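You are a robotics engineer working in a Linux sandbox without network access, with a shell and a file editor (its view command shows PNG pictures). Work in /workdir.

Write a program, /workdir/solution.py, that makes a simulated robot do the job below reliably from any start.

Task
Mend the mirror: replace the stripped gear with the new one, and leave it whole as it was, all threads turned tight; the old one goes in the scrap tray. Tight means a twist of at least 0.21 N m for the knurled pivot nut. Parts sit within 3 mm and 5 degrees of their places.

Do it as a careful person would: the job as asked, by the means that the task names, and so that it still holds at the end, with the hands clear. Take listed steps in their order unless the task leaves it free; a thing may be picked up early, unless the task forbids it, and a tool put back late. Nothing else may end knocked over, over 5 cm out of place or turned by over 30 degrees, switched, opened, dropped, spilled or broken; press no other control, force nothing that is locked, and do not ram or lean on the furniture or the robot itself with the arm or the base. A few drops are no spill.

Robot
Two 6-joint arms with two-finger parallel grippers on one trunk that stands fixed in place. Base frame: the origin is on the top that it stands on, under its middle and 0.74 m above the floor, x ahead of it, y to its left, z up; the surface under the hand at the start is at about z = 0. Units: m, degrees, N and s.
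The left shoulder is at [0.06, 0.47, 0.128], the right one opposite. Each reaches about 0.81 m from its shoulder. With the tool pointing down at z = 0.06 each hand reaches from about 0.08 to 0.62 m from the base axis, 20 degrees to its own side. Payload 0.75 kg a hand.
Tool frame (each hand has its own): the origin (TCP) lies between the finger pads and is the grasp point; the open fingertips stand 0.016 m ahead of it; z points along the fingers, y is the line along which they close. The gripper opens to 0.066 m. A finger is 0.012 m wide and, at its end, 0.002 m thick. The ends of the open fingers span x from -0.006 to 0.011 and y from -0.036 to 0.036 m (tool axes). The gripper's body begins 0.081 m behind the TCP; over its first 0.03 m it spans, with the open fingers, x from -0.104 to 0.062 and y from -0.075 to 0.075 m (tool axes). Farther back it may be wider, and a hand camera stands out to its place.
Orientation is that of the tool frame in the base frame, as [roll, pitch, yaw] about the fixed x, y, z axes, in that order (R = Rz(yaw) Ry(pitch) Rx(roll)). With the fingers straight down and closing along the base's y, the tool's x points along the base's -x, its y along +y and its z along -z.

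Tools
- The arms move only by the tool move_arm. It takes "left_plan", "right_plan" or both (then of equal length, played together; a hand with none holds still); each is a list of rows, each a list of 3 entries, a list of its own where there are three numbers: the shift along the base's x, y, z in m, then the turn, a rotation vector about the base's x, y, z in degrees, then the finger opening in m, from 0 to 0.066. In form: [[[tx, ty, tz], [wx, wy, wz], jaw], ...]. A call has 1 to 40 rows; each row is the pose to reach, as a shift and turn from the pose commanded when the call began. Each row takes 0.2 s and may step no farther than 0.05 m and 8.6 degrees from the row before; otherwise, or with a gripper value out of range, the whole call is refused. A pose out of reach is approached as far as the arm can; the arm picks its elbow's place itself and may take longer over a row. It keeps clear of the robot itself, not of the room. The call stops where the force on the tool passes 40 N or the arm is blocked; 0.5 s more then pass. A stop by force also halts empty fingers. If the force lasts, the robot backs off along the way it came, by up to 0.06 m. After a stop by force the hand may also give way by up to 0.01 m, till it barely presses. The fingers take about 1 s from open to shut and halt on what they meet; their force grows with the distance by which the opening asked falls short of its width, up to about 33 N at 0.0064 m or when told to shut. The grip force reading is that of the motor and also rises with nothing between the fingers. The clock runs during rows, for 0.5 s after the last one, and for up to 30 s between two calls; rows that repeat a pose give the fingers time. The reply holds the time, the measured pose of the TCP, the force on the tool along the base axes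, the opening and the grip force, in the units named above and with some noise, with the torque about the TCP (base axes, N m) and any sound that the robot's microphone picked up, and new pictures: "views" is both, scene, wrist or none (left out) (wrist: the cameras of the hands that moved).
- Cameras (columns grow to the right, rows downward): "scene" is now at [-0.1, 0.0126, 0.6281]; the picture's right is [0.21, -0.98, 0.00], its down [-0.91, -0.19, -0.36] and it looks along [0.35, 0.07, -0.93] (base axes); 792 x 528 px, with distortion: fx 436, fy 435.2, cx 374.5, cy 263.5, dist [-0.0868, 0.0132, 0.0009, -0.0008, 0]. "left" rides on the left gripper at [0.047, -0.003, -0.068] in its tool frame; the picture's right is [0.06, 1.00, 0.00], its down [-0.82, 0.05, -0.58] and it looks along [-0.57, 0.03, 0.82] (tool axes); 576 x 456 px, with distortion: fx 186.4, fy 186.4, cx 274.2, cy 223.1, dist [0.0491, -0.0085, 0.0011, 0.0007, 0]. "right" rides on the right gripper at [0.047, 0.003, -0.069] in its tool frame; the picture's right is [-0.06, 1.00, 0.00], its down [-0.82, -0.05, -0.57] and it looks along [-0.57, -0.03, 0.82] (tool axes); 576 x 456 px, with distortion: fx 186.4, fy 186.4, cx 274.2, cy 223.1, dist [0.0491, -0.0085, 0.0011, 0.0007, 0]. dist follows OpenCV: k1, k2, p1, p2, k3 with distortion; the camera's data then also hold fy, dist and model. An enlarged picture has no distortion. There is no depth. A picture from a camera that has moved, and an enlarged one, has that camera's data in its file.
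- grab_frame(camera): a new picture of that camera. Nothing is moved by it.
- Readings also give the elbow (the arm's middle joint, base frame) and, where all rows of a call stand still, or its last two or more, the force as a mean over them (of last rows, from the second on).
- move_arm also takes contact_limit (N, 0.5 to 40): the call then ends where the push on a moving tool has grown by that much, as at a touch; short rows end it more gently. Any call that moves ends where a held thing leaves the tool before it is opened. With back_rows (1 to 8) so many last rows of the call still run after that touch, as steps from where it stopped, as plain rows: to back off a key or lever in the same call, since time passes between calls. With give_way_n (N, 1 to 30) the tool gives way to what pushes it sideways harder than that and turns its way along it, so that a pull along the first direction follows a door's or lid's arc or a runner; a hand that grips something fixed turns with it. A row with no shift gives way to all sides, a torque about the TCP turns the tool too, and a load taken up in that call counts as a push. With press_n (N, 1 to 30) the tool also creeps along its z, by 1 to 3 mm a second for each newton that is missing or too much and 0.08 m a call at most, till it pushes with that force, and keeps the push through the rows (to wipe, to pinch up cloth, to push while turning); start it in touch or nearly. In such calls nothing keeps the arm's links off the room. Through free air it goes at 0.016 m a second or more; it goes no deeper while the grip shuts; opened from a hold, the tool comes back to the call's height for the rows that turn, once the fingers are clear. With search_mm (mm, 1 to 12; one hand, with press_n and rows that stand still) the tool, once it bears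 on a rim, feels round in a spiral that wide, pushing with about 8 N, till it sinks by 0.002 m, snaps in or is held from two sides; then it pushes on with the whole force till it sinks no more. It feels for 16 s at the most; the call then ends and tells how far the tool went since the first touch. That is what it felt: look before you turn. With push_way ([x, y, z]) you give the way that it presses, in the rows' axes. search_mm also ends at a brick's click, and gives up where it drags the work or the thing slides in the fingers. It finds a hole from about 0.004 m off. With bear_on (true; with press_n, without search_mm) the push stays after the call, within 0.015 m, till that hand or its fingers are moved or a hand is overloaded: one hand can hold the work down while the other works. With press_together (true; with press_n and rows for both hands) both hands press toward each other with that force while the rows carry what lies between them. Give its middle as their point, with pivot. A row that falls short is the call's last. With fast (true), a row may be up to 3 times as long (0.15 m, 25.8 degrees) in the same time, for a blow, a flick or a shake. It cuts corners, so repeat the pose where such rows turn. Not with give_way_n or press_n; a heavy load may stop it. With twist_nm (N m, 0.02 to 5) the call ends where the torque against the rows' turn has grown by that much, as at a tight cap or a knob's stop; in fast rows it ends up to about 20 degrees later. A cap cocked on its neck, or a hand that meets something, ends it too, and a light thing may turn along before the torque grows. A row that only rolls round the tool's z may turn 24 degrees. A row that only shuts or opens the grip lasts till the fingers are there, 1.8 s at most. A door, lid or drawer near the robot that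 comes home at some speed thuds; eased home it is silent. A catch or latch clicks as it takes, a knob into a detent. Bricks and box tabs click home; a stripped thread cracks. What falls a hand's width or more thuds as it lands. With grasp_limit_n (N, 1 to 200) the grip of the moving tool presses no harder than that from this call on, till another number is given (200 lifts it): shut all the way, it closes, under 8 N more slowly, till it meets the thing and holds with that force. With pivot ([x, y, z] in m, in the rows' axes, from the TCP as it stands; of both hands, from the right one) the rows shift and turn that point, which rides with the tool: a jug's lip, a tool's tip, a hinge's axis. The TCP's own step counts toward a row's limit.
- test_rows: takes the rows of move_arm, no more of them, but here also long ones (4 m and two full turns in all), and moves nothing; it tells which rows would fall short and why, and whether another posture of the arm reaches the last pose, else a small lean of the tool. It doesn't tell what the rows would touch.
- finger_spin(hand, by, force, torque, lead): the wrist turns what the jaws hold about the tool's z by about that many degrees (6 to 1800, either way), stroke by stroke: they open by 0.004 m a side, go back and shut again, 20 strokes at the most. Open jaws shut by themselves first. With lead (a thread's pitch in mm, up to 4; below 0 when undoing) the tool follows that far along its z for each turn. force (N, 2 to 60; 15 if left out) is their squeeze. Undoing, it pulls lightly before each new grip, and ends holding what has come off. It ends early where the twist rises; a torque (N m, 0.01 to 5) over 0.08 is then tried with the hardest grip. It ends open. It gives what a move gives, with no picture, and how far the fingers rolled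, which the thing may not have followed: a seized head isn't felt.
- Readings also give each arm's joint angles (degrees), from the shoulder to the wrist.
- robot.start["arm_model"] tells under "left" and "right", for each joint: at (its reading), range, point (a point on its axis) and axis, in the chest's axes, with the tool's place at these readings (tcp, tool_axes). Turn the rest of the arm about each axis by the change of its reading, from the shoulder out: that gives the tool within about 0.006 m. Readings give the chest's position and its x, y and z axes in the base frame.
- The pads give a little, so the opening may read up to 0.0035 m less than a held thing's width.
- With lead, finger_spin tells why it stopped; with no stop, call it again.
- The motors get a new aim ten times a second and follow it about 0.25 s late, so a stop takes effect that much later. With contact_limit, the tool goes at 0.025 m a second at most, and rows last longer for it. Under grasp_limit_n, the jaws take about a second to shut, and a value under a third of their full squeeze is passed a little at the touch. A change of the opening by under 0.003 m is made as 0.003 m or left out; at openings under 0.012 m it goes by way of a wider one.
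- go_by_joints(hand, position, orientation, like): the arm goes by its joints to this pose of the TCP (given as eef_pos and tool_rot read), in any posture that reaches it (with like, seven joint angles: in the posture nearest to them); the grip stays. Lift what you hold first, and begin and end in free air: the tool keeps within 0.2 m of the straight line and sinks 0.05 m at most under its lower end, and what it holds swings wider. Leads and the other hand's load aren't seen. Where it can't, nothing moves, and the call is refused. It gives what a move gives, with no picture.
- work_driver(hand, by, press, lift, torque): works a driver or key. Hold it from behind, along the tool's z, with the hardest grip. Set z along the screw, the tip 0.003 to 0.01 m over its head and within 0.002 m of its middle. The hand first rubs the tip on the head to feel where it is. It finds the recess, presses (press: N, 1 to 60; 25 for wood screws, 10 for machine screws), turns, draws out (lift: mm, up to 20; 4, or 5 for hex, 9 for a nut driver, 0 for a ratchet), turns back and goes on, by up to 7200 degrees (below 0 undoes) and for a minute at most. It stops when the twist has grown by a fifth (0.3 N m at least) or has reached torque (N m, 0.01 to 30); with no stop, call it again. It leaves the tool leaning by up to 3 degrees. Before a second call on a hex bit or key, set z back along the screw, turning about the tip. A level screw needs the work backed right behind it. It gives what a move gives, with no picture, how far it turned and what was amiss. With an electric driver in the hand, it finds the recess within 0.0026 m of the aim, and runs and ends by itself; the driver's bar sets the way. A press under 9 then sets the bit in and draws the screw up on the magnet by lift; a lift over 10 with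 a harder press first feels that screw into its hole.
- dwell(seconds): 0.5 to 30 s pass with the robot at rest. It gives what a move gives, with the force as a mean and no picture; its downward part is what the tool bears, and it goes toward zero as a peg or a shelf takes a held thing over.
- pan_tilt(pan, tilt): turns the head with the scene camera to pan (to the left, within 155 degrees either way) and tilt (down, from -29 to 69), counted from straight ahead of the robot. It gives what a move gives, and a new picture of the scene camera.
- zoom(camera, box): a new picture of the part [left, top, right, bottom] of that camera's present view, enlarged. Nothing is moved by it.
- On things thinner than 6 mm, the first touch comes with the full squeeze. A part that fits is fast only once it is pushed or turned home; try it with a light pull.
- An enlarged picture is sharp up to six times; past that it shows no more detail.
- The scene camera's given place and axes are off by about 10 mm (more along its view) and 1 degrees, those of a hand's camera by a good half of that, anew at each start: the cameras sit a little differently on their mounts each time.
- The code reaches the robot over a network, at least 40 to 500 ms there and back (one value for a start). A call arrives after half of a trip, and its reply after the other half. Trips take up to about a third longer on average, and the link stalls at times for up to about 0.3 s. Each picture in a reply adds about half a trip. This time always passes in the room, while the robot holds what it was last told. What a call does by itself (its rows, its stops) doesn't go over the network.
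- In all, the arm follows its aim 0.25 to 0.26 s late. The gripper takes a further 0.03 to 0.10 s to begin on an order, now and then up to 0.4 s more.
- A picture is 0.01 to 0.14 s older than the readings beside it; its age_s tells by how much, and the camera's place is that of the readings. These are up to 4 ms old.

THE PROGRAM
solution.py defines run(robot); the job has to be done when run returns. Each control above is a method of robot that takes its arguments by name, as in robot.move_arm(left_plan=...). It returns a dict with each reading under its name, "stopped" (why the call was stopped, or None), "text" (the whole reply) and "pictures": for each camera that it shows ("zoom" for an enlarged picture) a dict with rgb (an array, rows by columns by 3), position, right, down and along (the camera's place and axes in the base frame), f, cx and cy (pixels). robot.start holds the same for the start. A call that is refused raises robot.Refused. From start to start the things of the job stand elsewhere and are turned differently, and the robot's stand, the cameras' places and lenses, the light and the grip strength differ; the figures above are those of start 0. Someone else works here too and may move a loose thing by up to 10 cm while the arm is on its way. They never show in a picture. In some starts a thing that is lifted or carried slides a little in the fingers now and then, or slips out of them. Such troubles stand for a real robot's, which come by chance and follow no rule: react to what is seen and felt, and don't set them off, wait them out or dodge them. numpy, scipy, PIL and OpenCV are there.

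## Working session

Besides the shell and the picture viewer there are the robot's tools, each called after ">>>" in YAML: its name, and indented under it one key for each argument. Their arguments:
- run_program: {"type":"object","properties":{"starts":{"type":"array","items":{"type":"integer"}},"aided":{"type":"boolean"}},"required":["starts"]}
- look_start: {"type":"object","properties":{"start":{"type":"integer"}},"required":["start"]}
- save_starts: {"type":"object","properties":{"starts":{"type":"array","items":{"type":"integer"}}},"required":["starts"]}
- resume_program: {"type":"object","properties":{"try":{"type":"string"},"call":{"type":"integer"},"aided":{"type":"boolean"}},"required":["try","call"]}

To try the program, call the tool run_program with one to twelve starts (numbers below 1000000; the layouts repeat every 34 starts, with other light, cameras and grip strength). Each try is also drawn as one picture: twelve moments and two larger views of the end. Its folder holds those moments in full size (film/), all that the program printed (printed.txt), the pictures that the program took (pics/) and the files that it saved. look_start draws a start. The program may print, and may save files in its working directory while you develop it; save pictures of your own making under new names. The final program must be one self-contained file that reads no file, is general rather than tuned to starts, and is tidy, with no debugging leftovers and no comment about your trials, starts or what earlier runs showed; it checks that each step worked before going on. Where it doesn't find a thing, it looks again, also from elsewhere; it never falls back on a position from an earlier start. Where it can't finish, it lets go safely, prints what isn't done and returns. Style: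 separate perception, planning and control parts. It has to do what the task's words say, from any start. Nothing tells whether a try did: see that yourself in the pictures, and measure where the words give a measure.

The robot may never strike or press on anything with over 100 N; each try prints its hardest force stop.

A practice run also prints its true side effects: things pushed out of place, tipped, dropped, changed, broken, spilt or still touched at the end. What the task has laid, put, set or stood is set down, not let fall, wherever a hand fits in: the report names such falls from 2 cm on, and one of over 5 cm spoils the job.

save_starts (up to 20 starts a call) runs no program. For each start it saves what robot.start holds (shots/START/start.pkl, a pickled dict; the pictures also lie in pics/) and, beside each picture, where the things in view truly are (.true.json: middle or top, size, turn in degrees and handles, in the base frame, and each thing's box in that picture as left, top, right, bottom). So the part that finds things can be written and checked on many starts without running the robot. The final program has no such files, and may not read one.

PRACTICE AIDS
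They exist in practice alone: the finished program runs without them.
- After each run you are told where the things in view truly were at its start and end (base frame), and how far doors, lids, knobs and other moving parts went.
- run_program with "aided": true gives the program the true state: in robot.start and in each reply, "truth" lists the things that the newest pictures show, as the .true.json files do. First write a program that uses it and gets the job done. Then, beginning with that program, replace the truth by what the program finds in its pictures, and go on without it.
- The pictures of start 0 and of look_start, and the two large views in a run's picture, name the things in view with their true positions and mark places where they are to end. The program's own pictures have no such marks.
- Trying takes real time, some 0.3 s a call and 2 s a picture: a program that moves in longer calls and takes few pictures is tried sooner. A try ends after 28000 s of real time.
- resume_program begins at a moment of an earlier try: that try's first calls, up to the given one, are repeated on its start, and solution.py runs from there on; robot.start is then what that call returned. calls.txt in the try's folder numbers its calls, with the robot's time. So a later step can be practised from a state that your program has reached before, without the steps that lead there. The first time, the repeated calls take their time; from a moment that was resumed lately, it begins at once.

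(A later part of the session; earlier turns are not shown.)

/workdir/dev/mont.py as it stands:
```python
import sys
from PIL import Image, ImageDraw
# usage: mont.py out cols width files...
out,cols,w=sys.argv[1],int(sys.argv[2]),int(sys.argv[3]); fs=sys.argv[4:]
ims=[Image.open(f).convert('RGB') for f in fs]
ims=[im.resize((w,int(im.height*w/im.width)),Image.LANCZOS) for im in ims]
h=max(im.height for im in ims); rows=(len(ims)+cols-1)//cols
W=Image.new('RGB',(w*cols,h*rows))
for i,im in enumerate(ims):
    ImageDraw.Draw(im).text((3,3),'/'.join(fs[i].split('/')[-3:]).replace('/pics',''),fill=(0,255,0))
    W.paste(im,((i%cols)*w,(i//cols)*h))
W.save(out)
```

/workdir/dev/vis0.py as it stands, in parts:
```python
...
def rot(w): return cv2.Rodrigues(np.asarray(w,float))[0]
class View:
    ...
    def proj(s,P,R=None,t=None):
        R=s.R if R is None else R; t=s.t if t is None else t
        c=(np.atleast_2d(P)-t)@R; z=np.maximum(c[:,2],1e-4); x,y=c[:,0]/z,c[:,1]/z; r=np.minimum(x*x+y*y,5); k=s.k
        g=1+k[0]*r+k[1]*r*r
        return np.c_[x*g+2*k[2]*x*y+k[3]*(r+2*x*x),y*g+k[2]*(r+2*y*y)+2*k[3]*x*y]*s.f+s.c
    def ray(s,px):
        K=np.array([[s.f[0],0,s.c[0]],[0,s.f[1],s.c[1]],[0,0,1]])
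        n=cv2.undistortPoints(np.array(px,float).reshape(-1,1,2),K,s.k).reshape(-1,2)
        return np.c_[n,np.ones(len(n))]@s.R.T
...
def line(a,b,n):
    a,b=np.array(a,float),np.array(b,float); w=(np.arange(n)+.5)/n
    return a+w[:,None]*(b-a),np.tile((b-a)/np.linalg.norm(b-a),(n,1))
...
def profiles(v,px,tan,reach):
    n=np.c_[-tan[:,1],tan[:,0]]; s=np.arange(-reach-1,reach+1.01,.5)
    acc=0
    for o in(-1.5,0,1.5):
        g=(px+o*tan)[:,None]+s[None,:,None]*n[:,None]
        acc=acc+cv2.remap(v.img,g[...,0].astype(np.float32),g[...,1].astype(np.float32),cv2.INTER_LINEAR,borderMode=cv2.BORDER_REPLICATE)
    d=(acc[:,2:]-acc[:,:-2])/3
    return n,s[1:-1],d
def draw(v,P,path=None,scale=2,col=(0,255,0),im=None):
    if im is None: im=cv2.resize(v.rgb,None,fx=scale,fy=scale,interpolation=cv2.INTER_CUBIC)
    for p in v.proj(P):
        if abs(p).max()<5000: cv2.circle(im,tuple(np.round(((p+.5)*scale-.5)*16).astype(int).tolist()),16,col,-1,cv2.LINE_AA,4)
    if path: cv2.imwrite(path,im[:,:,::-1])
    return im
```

View /workdir/start0/pics/000_scene.png

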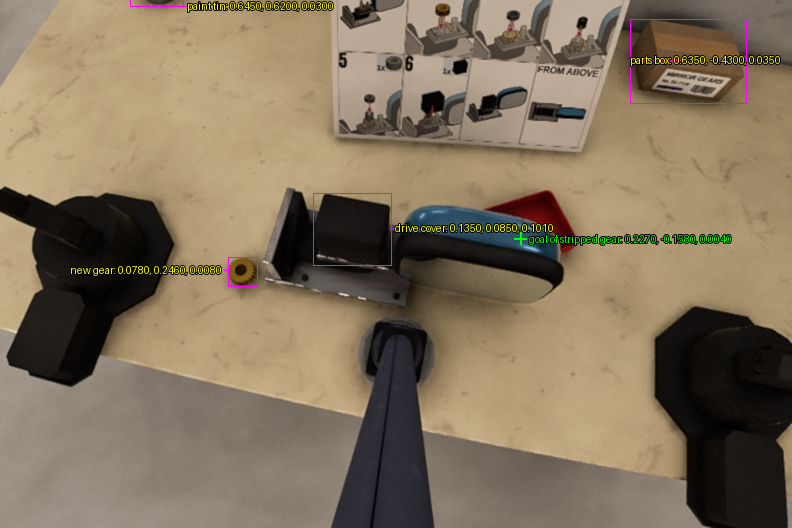

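```bash
cd /workdir && ls runs/012_start0/pics/*.png runs/012_start4/pics/*.png | tr '\n' ' '; python3 dev/mont.py /tmp/m.png 4 480 $(ls runs/012_start0/pics/*zoom.png | head -4) $(ls runs/012_start0/pics/*zoom.png | tail -4) $(ls runs/012_start4/pics/*zoom.png | head -4) $(ls runs/012_start4/pics/*zoom.png | tail -4); cat runs/012_start0/pics/049_zoom.json
```

```text
runs/012_start0/pics/000_left.png runs/012_start0/pics/000_right.png runs/012_start0/pics/000_scene.png runs/012_start0/pics/047_left.png runs/012_start0/pics/049_zoom.png runs/012_start0/pics/050_left.png runs/012_start0/pics/051_zoom.png runs/012_start0/pics/052_left.png runs/012_start0/pics/053_zoom.png runs/012_start0/pics/054_left.png runs/012_start0/pics/056_zoom.png runs/012_start0/pics/105_right.png runs/012_start0/pics/106_zoom.png runs/012_start0/pics/107_right.png runs/012_start0/pics/108_zoom.png runs/012_start0/pics/109_right.png runs/012_start0/pics/110_zoom.png runs/012_start0/pics/111_right.png runs/012_start0/pics/113_zoom.png runs/012_start4/pics/000_left.png runs/012_start4/pics/000_right.png runs/012_start4/pics/000_scene.png runs/012_start4/pics/048_left.png runs/012_start4/pics/049_zoom.png runs/012_start4/pics/050_left.png runs/012_start4/pics/051_zoom.png runs/012_start4/pics/052_left.png runs/012_start4/pics/054_zoom.png runs/012_start4/pics/055_left.png runs/012_start4/pics/056_zoom.png runs/012_start4/pics/105_right.png runs/012_start4/pics/106_zoom.png runs/012_start4/pics/107_right.png runs/012_start4/pics/108_zoom.png runs/012_start4/pics/110_right.png runs/012_start4/pics/111_zoom.png runs/012_start4/pics/112_right.png runs/012_start4/pics/113_zoom.png {"position": [0.2457, 0.4091, 0.151], "right": [0.9983, 0.0581, -0.0077], "down": [0.0516, -0.8106, 0.5833], "along": [0.0276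, -0.5827, -0.8122], "f": 375.4, "cx": 286.9, "cy": 185.5, "age_s": 0.033}
```

View /tmp/m.png

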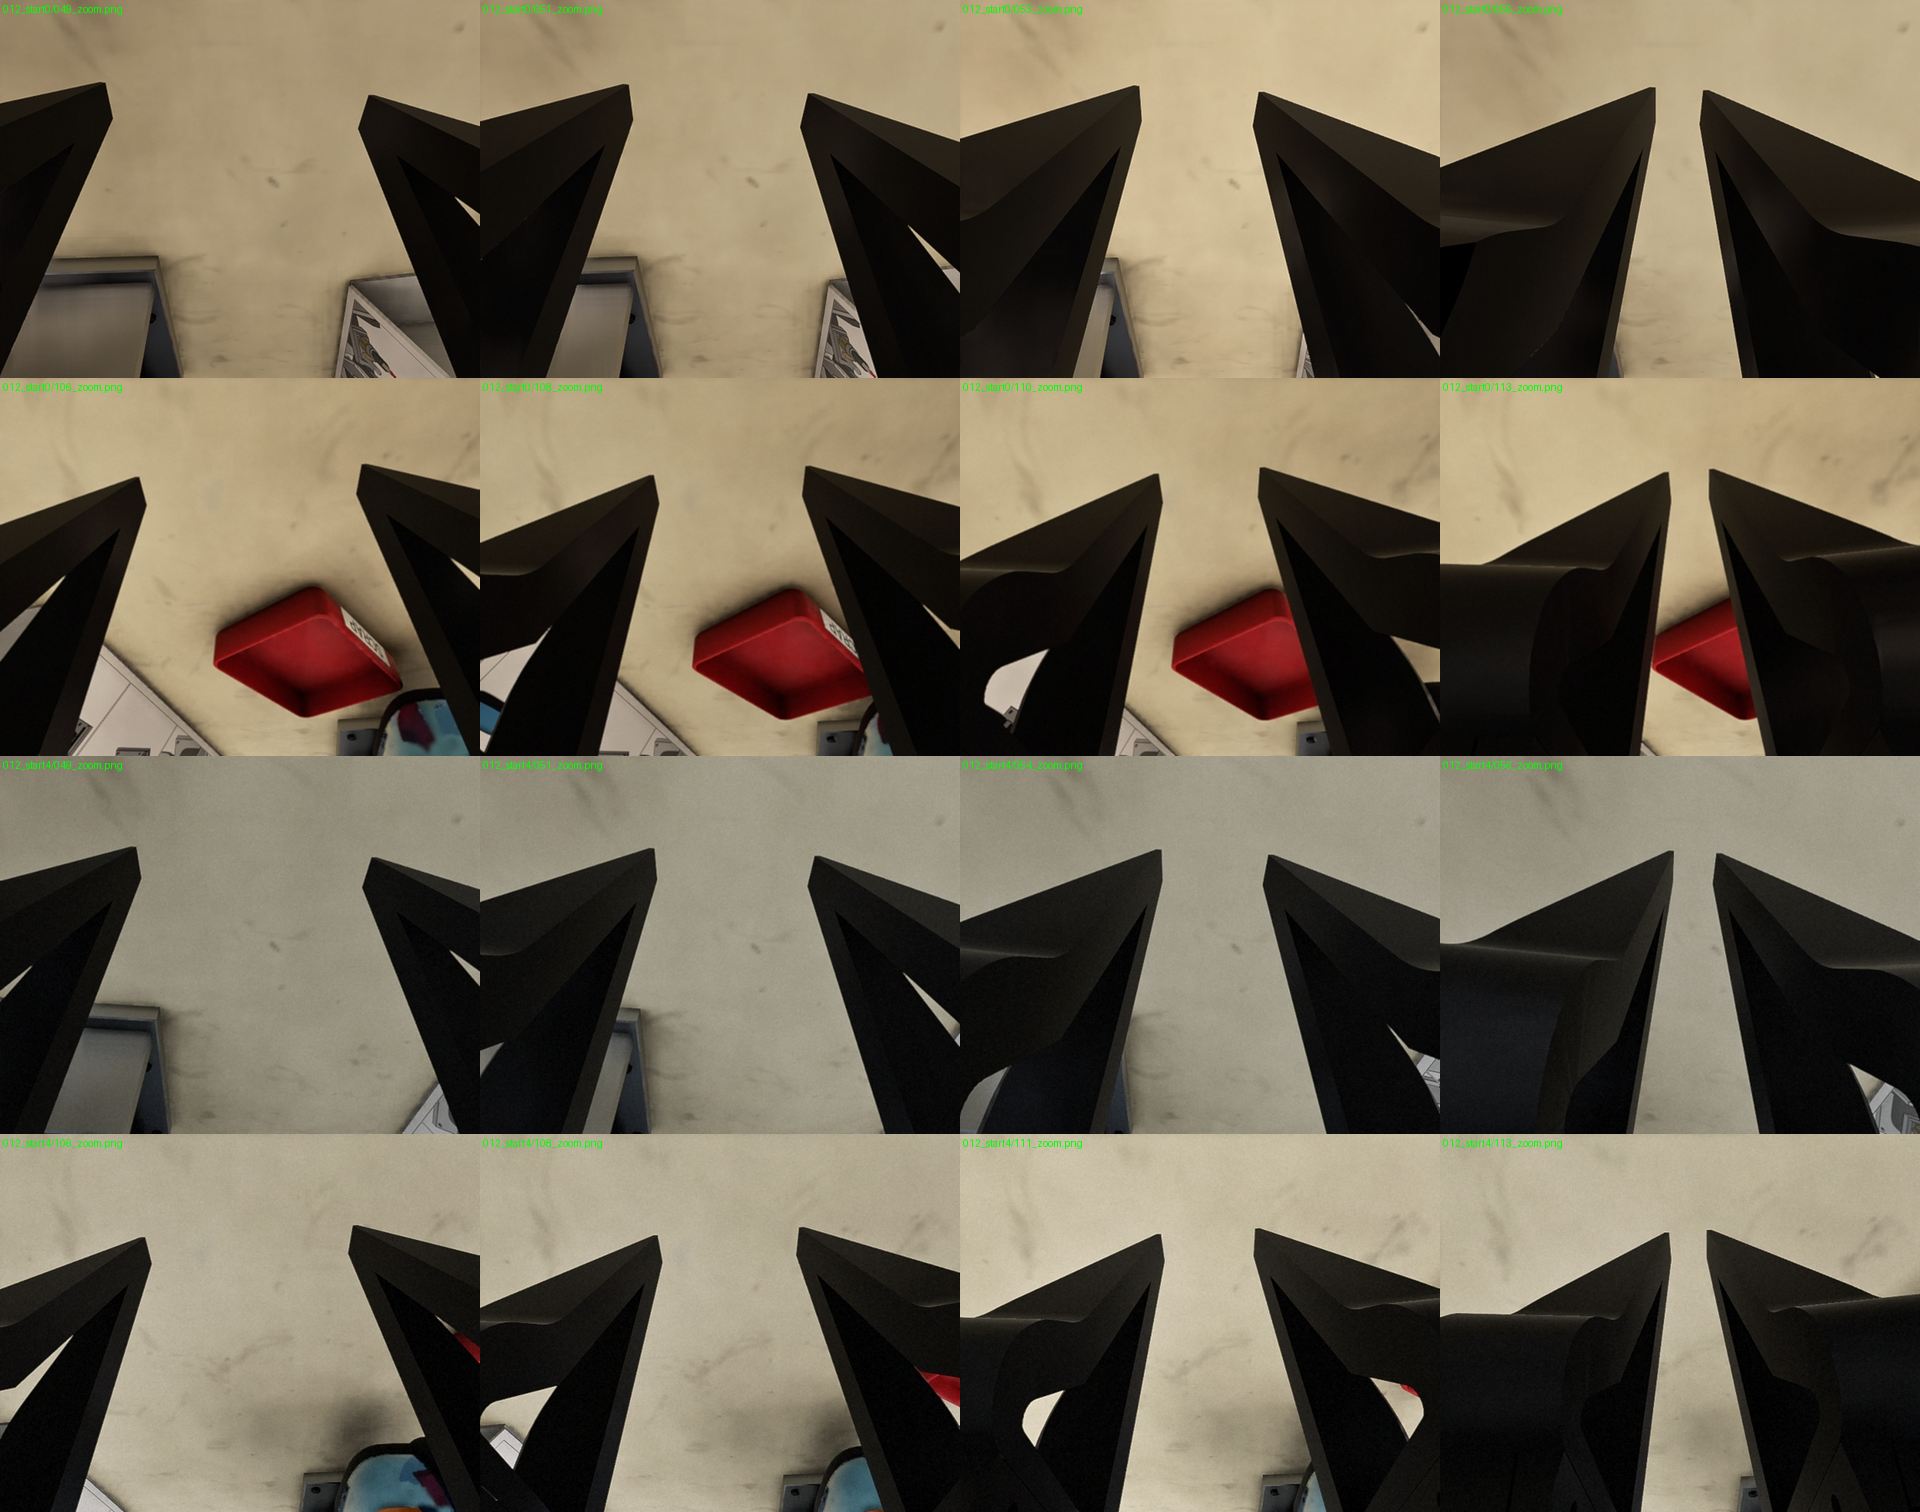

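```bash
cd /workdir && python3 dev/mont.py /tmp/m.png 5 400 $(for i in $(seq 0 19); do echo shots/$i/pics/000_scene.png; done); python3 - <<'E'
import json,glob
for i in range(20):
    T={}
    for c in('scene','left','right'):
        for t in json.load(open(f'shots/{i}/pics/000_{c}.true.json'))['things']: T[t['name']]=t
    print(i,' | '.join('%s %s y%d'%(k[:7],v.get('centre',v.get('top'))[:2],v['yaw']) for k,v in sorted(T.items())))
E
```

```text
0 drive c [0.135, 0.085] y-90 | new gea [0.078, 0.246] y-74 | paint t [0.645, 0.62] y-84 | parts b [0.635, -0.43] y-85 | scrap [0.227, -0.158] y-59
1 drive c [0.135, 0.085] y-90 | leaflet [0.509, 0.172] y-74 | new gea [0.274, 0.071] y-25 | parts b [0.635, -0.43] y-85 | scrap [0.121, -0.213] y-113 | scrap t [0.121, -0.213] y-113
2 drive c [0.135, -0.015] y-90 | leaflet [0.36, 0.06] y-75 | new gea [0.051, 0.201] y133 | paint t [0.645, 0.52] y-84 | scrap [0.245, -0.322] y-58 | scrap t [0.245, -0.322] y-58
3 drive c [0.135, 0.085] y-90 | new gea [0.193, 0.251] y107 | parts b [0.635, -0.43] y-85 | scrap [0.256, -0.154] y-88
4 drive c [0.135, 0.085] y-90 | new gea [0.036, 0.257] y-169 | paint t [0.645, 0.62] y-84 | parts b [0.635, -0.43] y-85 | scrap [0.042, -0.235] y-127
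5 drive c [0.165, -0.135] y90 | new gea [0.135, -0.347] y78 | scrap [0.111, 0.131] y118
6 drive c [0.165, -0.085] y90 | new gea [0.092, -0.332] y-130 | scrap [0.191, 0.214] y119 | scrap t [0.191, 0.214] y119
7 drive c [0.135, 0.085] y-90 | leaflet [0.451, 0.155] y-102 | new gea [0.022, 0.25] y7 | parts b [0.635, -0.43] y-85 | scrap [0.008, -0.208] y-93
8 drive c [0.135, 0.085] y-90 | leaflet [0.365, 0.161] y-71 | new gea [0.046, 0.266] y71 | parts b [0.635, -0.43] y-85 | scrap [0.254, -0.197] y-125 | scrap t [0.254, -0.197] y-125
9 drive c [0.135, 0.085] y-90 | leaflet [0.368, 0.119] y-89 | new gea [0.202, 0.24] y-84 | parts b [0.635, -0.43] y-85 | scrap [0.077, -0.231] y-97
10 drive c [0.115, -0.035] y90 | new gea [0.05, -0.22] y73 | scrap [0.228, 0.267] y109 | scrap t [0.228, 0.267] y109
11 drive c [0.215, -0.135] y90 | new gea [0.331, -0.145] y112 | scrap [0.14, 0.223] y59
12 drive c [0.135, 0.185] y-90 | leaflet [0.467, 0.255] y-75 | new gea [0.046, 0.147] y-4 | scrap [0.141, -0.206] y-101 | scrap t [0.141, -0.206] y-101
13 drive c [0.135, 0.085] y-90 | leaflet [0.43, 0.05] y-73 | new gea [0.072, 0.251] y-59 | parts b [0.635, -0.43] y-85 | scrap [0.127, -0.229] y-115 | scrap t [0.127, -0.229] y-115
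14 drive c [0.165, -0.085] y90 | new gea [0.273, 0.048] y-29 | scrap [0.119, 0.241] y66 | scrap t [0.119, 0.241] y66
15 drive c [0.135, -0.015] y-90 | leaflet [0.428, -0.083] y-73 | new gea [0.201, 0.241] y35 | scrap [0.068, -0.271] y-107 | scrap t [0.068, -0.271] y-107
16 drive c [0.215, -0.135] y90 | new gea [0.252, -0.404] y66 | scrap [0.141, 0.27] y112 | scrap t [0.141, 0.27] y112
17 drive c [0.165, -0.085] y90 | new gea [0.288, -0.309] y2 | scrap [0.06, 0.265] y73 | scrap t [0.06, 0.265] y73
18 drive c [0.135, 0.085] y-90 | leaflet [0.357, 0.126] y-83 | new gea [0.18, 0.366] y-35 | parts b [0.635, -0.43] y-85 | scrap [0.061, -0.199] y-108
19 drive c [0.165, -0.235] y90 | new gea [0.257, -0.347] y-174 | scrap [0.126, 0.136] y91
```

View /tmp/m.png

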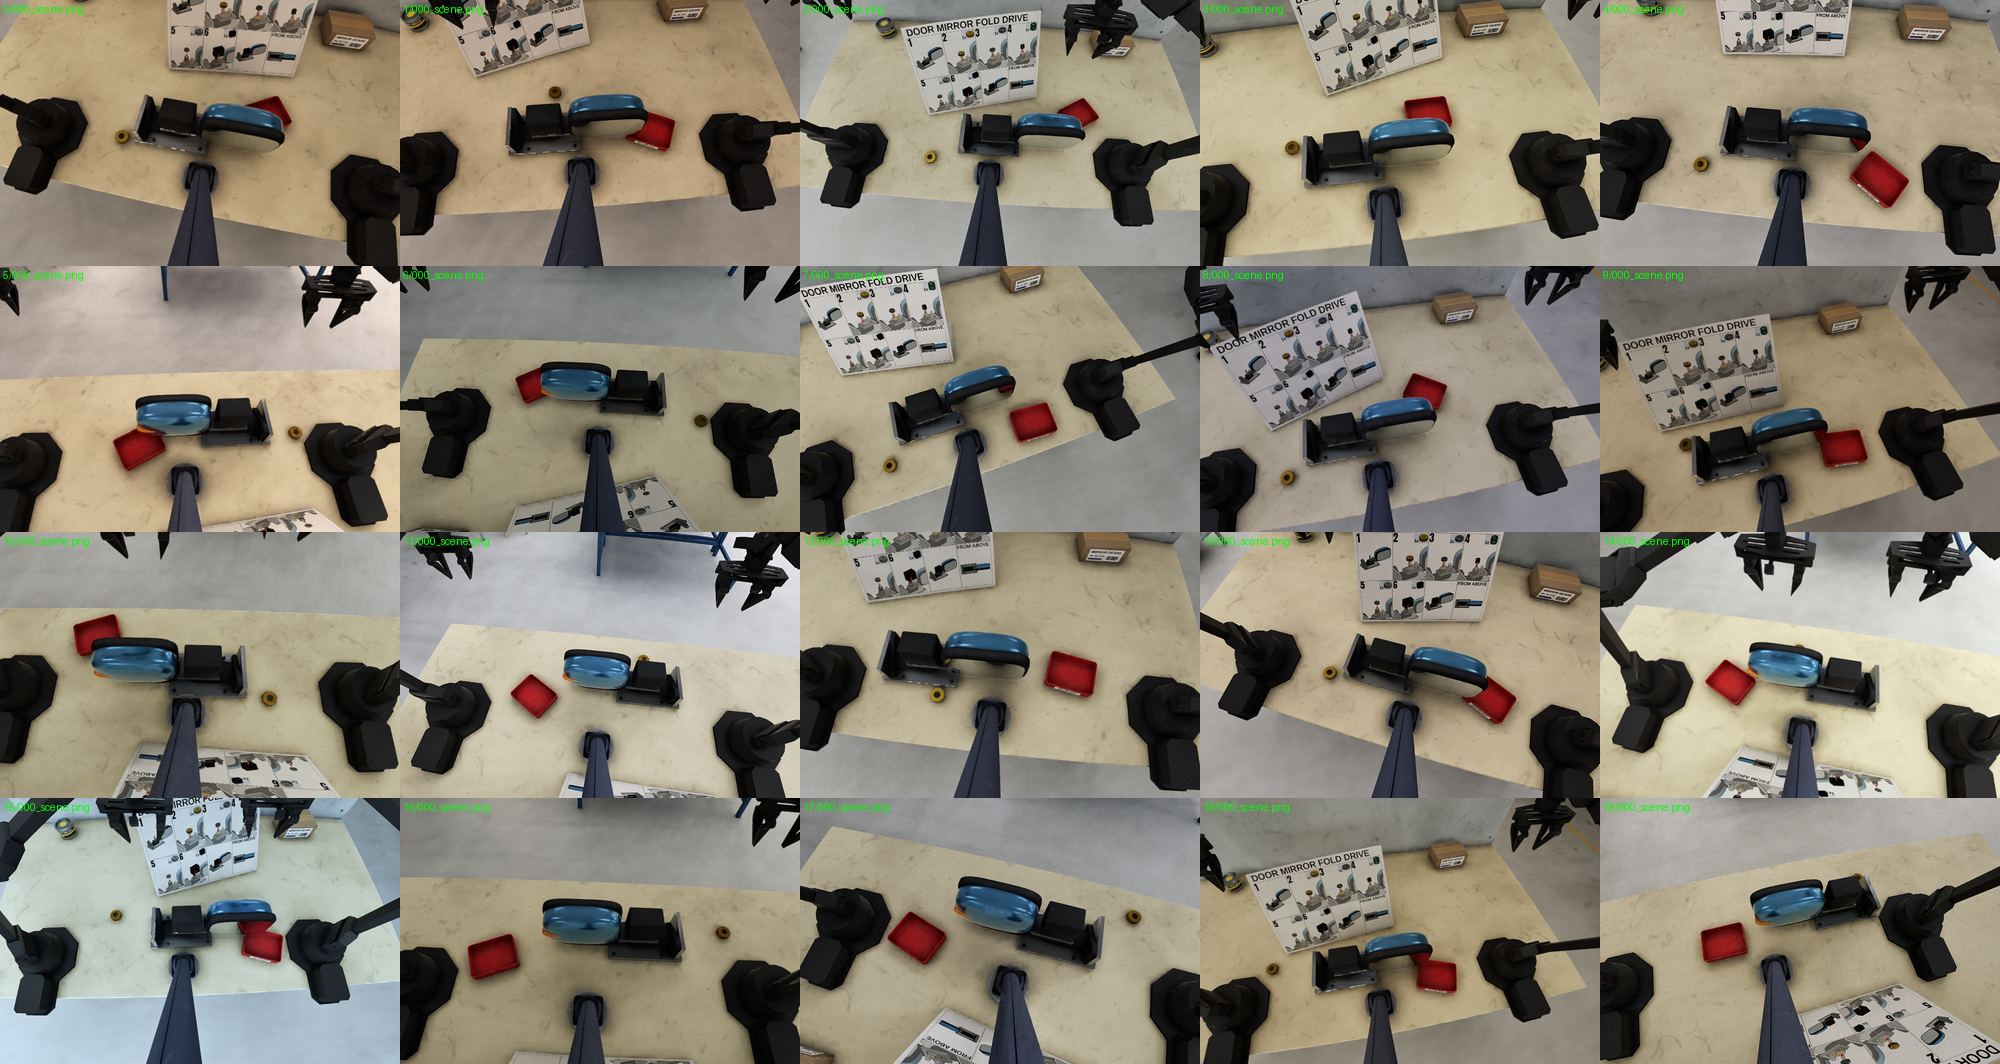

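```bash
cd /workdir && cat > dev/fing1.py <<'E'
import sys,pickle,glob,json; sys.path.insert(0,'dev')
from vis0 import *
from scipy.optimize import least_squares
def rpy(v): return Rot.from_euler('xyz',v,degrees=True).as_matrix()
V=[]
for run in('012_start0','012_start4'):
    L=pickle.load(open(f'runs/{run}/log.pkl','rb'))
    zs=sorted(glob.glob(f'runs/{run}/pics/*zoom.png')); k=0
    for i,(n,a,r) in enumerate(L):
        if n=='zoom':
            h=a['camera']; rr=L[i-1][2]; v=View(zs[k][:-4]); k+=1; j=v.j
            U,_,Vt=np.linalg.svd(np.c_[j['right'],j['down'],j['along']]); R=rpy(rr[h+'_tool_rot']); p=np.array(rr[h+'_eef_pos'])
            v.R=R.T@U@Vt; v.t=R.T@(np.array(j['position'])-p); v.gap=rr[h+'_finger_gap']; v.cam=(run,h); V.append(v)
            print(run,h,v.gap,v.t,v.R[:,2],v.rgb.shape, [k for k in r if 'left' not in k and 'right' not in k])
pickle.dump(V,open('/tmp/fv.pkl','wb'))
ims=[]
for v in(V[0],V[6],V[9]):
    P=[[x,s*v.gap/2,.016] for x in(-.006,.006) for s in(-1,1)]
    v.rgb=(255*(v.rgb/255.)**.5).astype(np.uint8)
    ims.append(draw(v,P,scale=1.2))
cv2.imwrite('/tmp/m.png',np.hstack(ims)[:,:,::-1])
E
python3 dev/fing1.py
```

```text
012_start0 left 0.0659 [ 0.047  -0.0028 -0.0687] [-0.5741  0.0358  0.818 ] (454, 576, 3) ['stopped', 'text', '2.01 times; it has an f, cx and cy of its own', 'truth']
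012_start0 left 0.045 [ 0.0472 -0.003  -0.0686] [-0.5746  0.0366  0.8176] (454, 576, 3) ['stopped', 'text', '2.01 times; it has an f, cx and cy of its own', 'truth']
012_start0 left 0.0301 [ 0.0475 -0.003  -0.0686] [-0.574   0.0361  0.8181] (454, 576, 3) ['stopped', 'text', '2.01 times; it has an f, cx and cy of its own', 'truth']
012_start0 left 0.012 [ 0.0476 -0.003  -0.0686] [-0.5739  0.0358  0.8182] (454, 576, 3) ['stopped', 'text', '2.01 times; it has an f, cx and cy of its own', 'truth']
012_start0 right 0.0659 [ 0.0464  0.0016 -0.0683] [-0.5737 -0.0347  0.8183] (454, 576, 3) ['stopped', 'text', '2.01 times; it has an f, cx and cy of its own', 'truth']
012_start0 right 0.045 [ 0.0465  0.002  -0.0685] [-0.5729 -0.0347  0.8189] (454, 576, 3) ['stopped', 'text', '2.01 times; it has an f, cx and cy of its own', 'truth']
012_start0 right 0.0301 [ 0.0464  0.002  -0.0685] [-0.5732 -0.0357  0.8186] (454, 576, 3) ['stopped', 'text', '2.01 times; it has an f, cx and cy of its own', 'truth']
012_start0 right 0.012 [ 0.0468  0.0021 -0.0683] [-0.5739 -0.0353  0.8182] (454, 576, 3) ['stopped', 'text', '2.01 times; it has an f, cx and cy of its own', 'truth']
012_start4 left 0.066 [ 0.0473 -0.0028 -0.0686] [-0.5735  0.0347  0.8185] (454, 576, 3) ['stopped', 'text', '2.01 times; it has an f, cx and cy of its own', 'truth']
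012_start4 left 0.0451 [ 0.0473 -0.0029 -0.0684] [-0.5744  0.035   0.8178] (454, 576, 3) ['stopped', 'text', '2.01 times; it has an f, cx and cy of its own', 'truth']
012_start4 left 0.0299 [ 0.0474 -0.0029 -0.0685] [-0.5747  0.0354  0.8176] (454, 576, 3) ['stopped', 'text', '2.01 times; it has an f, cx and cy of its own', 'truth']
012_start4 left 0.0121 [ 0.0473 -0.0027 -0.0686] [-0.5735  0.0351  0.8184] (454, 576, 3) ['stopped', 'text', '2.01 times; it has an f, cx and cy of its own', 'truth']
012_start4 right 0.066 [ 0.0477  0.0018 -0.0682] [-0.5743 -0.0351  0.8179] (454, 576, 3) ['stopped', 'text', '2.01 times; it has an f, cx and cy of its own', 'truth']
012_start4 right 0.0451 [ 0.0473  0.0017 -0.0684] [-0.5734 -0.0358  0.8185] (454, 576, 3) ['stopped', 'text', '2.01 times; it has an f, cx and cy of its own', 'truth']
012_start4 right 0.0299 [ 0.0475  0.0015 -0.0684] [-0.5732 -0.0348  0.8187] (454, 576, 3) ['stopped', 'text', '2.01 times; it has an f, cx and cy of its own', 'truth']
012_start4 right 0.0121 [ 0.0473  0.0019 -0.0683] [-0.5743 -0.0341  0.8179] (454, 576, 3) ['stopped', 'text', '2.01 times; it has an f, cx and cy of its own', 'truth']
```

View /tmp/m.png

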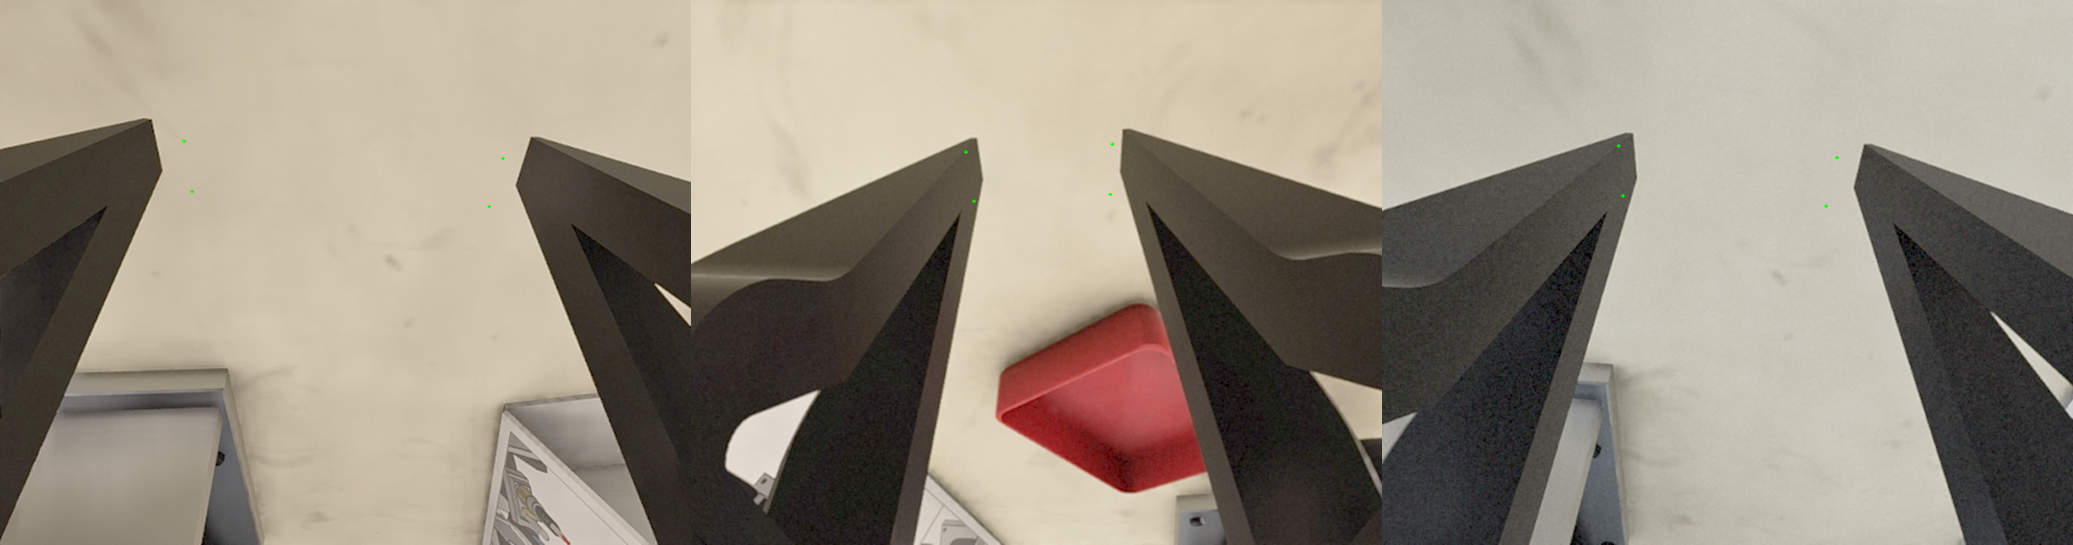

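```bash
cd /workdir && cat > dev/fing2.py <<'E'
import sys,pickle; sys.path.insert(0,'dev')
from vis0 import *
from scipy.optimize import least_squares
V=pickle.load(open('/tmp/fv.pkl','rb'))
# crude corner picks from the dark mask
def corners(v):
    g=v.rgb.astype(float).mean(2); m=(g<70).astype(np.uint8); out=[]
    n,lab=cv2.connectedComponents(m)
    for s,seed in((-1,(5,300)),(1,(570,300))):
        ks=lab[150:330,seed[0]]; k=np.bincount(ks[ks>0]).argmax(); yy,xx=np.nonzero((lab==k)&(np.arange(454)[:,None]<200)&(s*(np.arange(576)[None]-280)>-25))
        i=np.argmin(yy+s*xx*.5); j=np.argmin(s*xx+.05*-yy*0)
        out.append((xx[i],yy[i]))
    return out
cams=sorted(set(v.cam for v in V)); X={c:np.zeros(6) for c in cams}
def pose(v,x):
    R0,t0=NOM[v.cam]; return rot(x[:3])@R0,t0+x[3:]
NOM={}
for c in cams:
    vs=[v for v in V if v.cam==c]; NOM[c]=(Rot.from_matrix([v.R for v in vs]).mean().as_matrix(),np.mean([v.t for v in vs],0))
for c in cams:
    vs=[v for v in V if v.cam==c]; C=[corners(v) for v in vs]
    def f(x): return np.r_[np.concatenate([(v.proj([[.006,s*v.gap/2,.016] for s in(-1,1)],*pose(v,x))-cc).ravel() for v,cc in zip(vs,C)]),x[:3]/.014,x[3:]/.008]
    r=least_squares(f,np.zeros(6),x_scale=.01,loss='soft_l1'); X[c]=r.x; print(c,np.degrees(r.x[:3]),r.x[3:]*1e3,abs(r.fun[:-6]).max())
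# model: m = [xa, xb, slope_far(x per -z), top edge: y0, dx, dy ; goff, toe]
def model(m,gap):
    out=[]
    for s in(-1,1):
        y=s*(gap/2+m[0])
        A=np.array([.006,y,.016]); B=np.array([.006-m[1],y,.016])
        out.append(line(A+[-.001,0,0],B+[.001,0,0],6))
        d=np.array([-m[2],s*m[3],-1]); out.append(line(B+.001*d,B+.045*d,30))
        A2=A+[0,s*m[4],0]; d=np.array([m[5],s*m[6],-1]); out.append(line(A2+.001*d,A2+.02*d,20))
    return np.vstack([o[0] for o in out]),np.vstack([o[1] for o in out])
v=V[0]; R,t=pose(v,X[v.cam]); v.R,v.t=R,t
for px in([134,142],[35,355],[431,155],[545,400],[88,172],[0,232],[478,186],[125,101],[0,148]):
    d=v.ray([px])[0]; y=np.sign(px[0]-280)*v.gap/2; print(px,v.t+d*(y-v.t[1])/d[1])
m=np.array([0,.012,.36,0,.0015,.36,.2]); m0=m.copy(); ms=np.array([.0005,.002,.2,.001,.001,.2,.2])
for reach in(14,14,8,5,3,3,2):
    obs=[]
    for v in V:
        P,T=model(m,v.gap); R,t=pose(v,X[v.cam]); px=v.proj(P,R,t); tn=v.proj(P+T*1e-4,R,t)-px; tn/=np.linalg.norm(tn,axis=1)[:,None]
        n,s,d=profiles(v,px,tn,reach); g=np.linalg.norm(d,axis=2); k=g[:,1:-1].argmax(1)+1; i=np.arange(len(k))
        off=s[k]+.25*(g[i,k+1]-g[i,k-1])/np.maximum(2*g[i,k]-g[i,k-1]-g[i,k+1],1e-6).clip(1e-6)
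        ok=(g[i,k]>.1)&(px>3).all(1)&(px<[572,450]).all(1)&(abs(off)<reach); obs.append((px+off[:,None]*n,n,ok))
    def f(z):
        mm=z[:7]; r=[(mm-m0)/ms]
        for v,(q,n,ok) in zip(V,obs):
            x=z[7+6*cams.index(v.cam):][:6]; r.append(((v.proj(model(mm,v.gap)[0],*pose(v,x))-q)*n).sum(1)[ok]/.3)
        for i in range(4): x=z[7+6*i:][:6]; r+= [x[:3]/.012,x[3:]/.007]
        return np.concatenate(r)
    r=least_squares(f,np.r_[m,np.concatenate([X[c] for c in cams])],x_scale=np.r_[ms,[.01]*24],loss='soft_l1',max_nfev=15)
    m=r.x[:7]; X={c:r.x[7+6*i:][:6] for i,c in enumerate(cams)}
    print(reach,m,np.median(abs(r.fun))*.3,len(r.fun))
for c in cams: print(c,np.degrees(X[c][:3]),X[c][3:]*1e3,'cam axes',NOM[c][0].T@X[c][3:]*1e3)
pickle.dump((m,X,NOM),open('/tmp/fing.pkl','wb'))
ims=[]
for v in(V[0],V[6],V[11]):
    v.R,v.t=pose(v,X[v.cam]); v.rgb=(255*(v.rgb/255.)**.5).astype(np.uint8); ims.append(draw(v,model(m,v.gap)[0],scale=1.15))
cv2.imwrite('/tmp/m.png',np.hstack(ims)[:,:,::-1])
E
python3 dev/fing2.py
```

```text
('012_start0', 'left') [-0.3511 -0.0433  0.2675] [-9.9836  0.7918 11.8699] 1.1357165999227448
('012_start0', 'right') [ 0.3144 -0.0422  0.2705] [-2.3124 -1.5462 -1.3255] 55.27980843447625
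('012_start4', 'left') [-0.0939 -0.0342  0.4684] [-4.7553 -3.6211  4.1028] 0.6388667549523461
('012_start4', 'right') [ 0.0208 -0.0268  0.1702] [ 0.698  -1.5819 -6.6713] 0.48672622571751845
[134, 142] [-0.0042 -0.033   0.0165]
[35, 355] [-0.012  -0.033  -0.0285]
[431, 155] [-0.0036  0.033   0.0155]
[545, 400] [-0.0097  0.033  -0.0341]
[88, 172] [ 0.0013 -0.033  -0.004 ]
[0, 232] [ 0.0065 -0.033  -0.0245]
[478, 186] [ 0.0022  0.033  -0.0046]
[125, 101] [ 0.0054 -0.033   0.0162]
[0, 148] [ 0.0146 -0.033  -0.0195]
14 [0.001  0.009  0.1185 0.0002 0.0013 0.2385 0.4124] 0.33312215072101564 1395
14 [-0.0004  0.0096  0.3162  0.0844  0.0021  0.1999  0.4514] 0.15797099134672032 1816
8 [0.0001 0.0101 0.3254 0.0866 0.0014 0.2075 0.4261] 0.18785430336241185 1813
5 [-0.0001  0.0098  0.3585  0.101   0.0019  0.2045  0.4392] 0.14533405718183412 1811
3 [-0.0001  0.0098  0.358   0.1016  0.0019  0.2059  0.4401] 0.1427623837118714 1809
3 [-0.0001  0.0098  0.3578  0.1016  0.0019  0.2063  0.44  ] 0.14514837763877958 1809
2 [-0.0001  0.0098  0.358   0.1016  0.0019  0.2061  0.4398] 0.14160559881994716 1809
('012_start0', 'left') [-1.0271 -0.4544  0.1873] [-9.2404 -0.3619 11.5682] cam axes [-0.9388  0.8719 14.7546]
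('012_start0', 'right') [ 0.372  -0.4918  0.3416] [-1.6178 -1.4284 -1.1472] cam axes [-1.332   2.0489  0.0389]
('012_start4', 'left') [-0.2185 -0.089   0.6169] [-4.5364 -3.7936  3.8532] cam axes [-4.0611  1.3052  5.6233]
('012_start4', 'right') [ 0.1057 -0.0826  0.0967] [ 0.895  -1.4374 -7.0293] cam axes [-1.4945  3.3791 -6.215 ]
```

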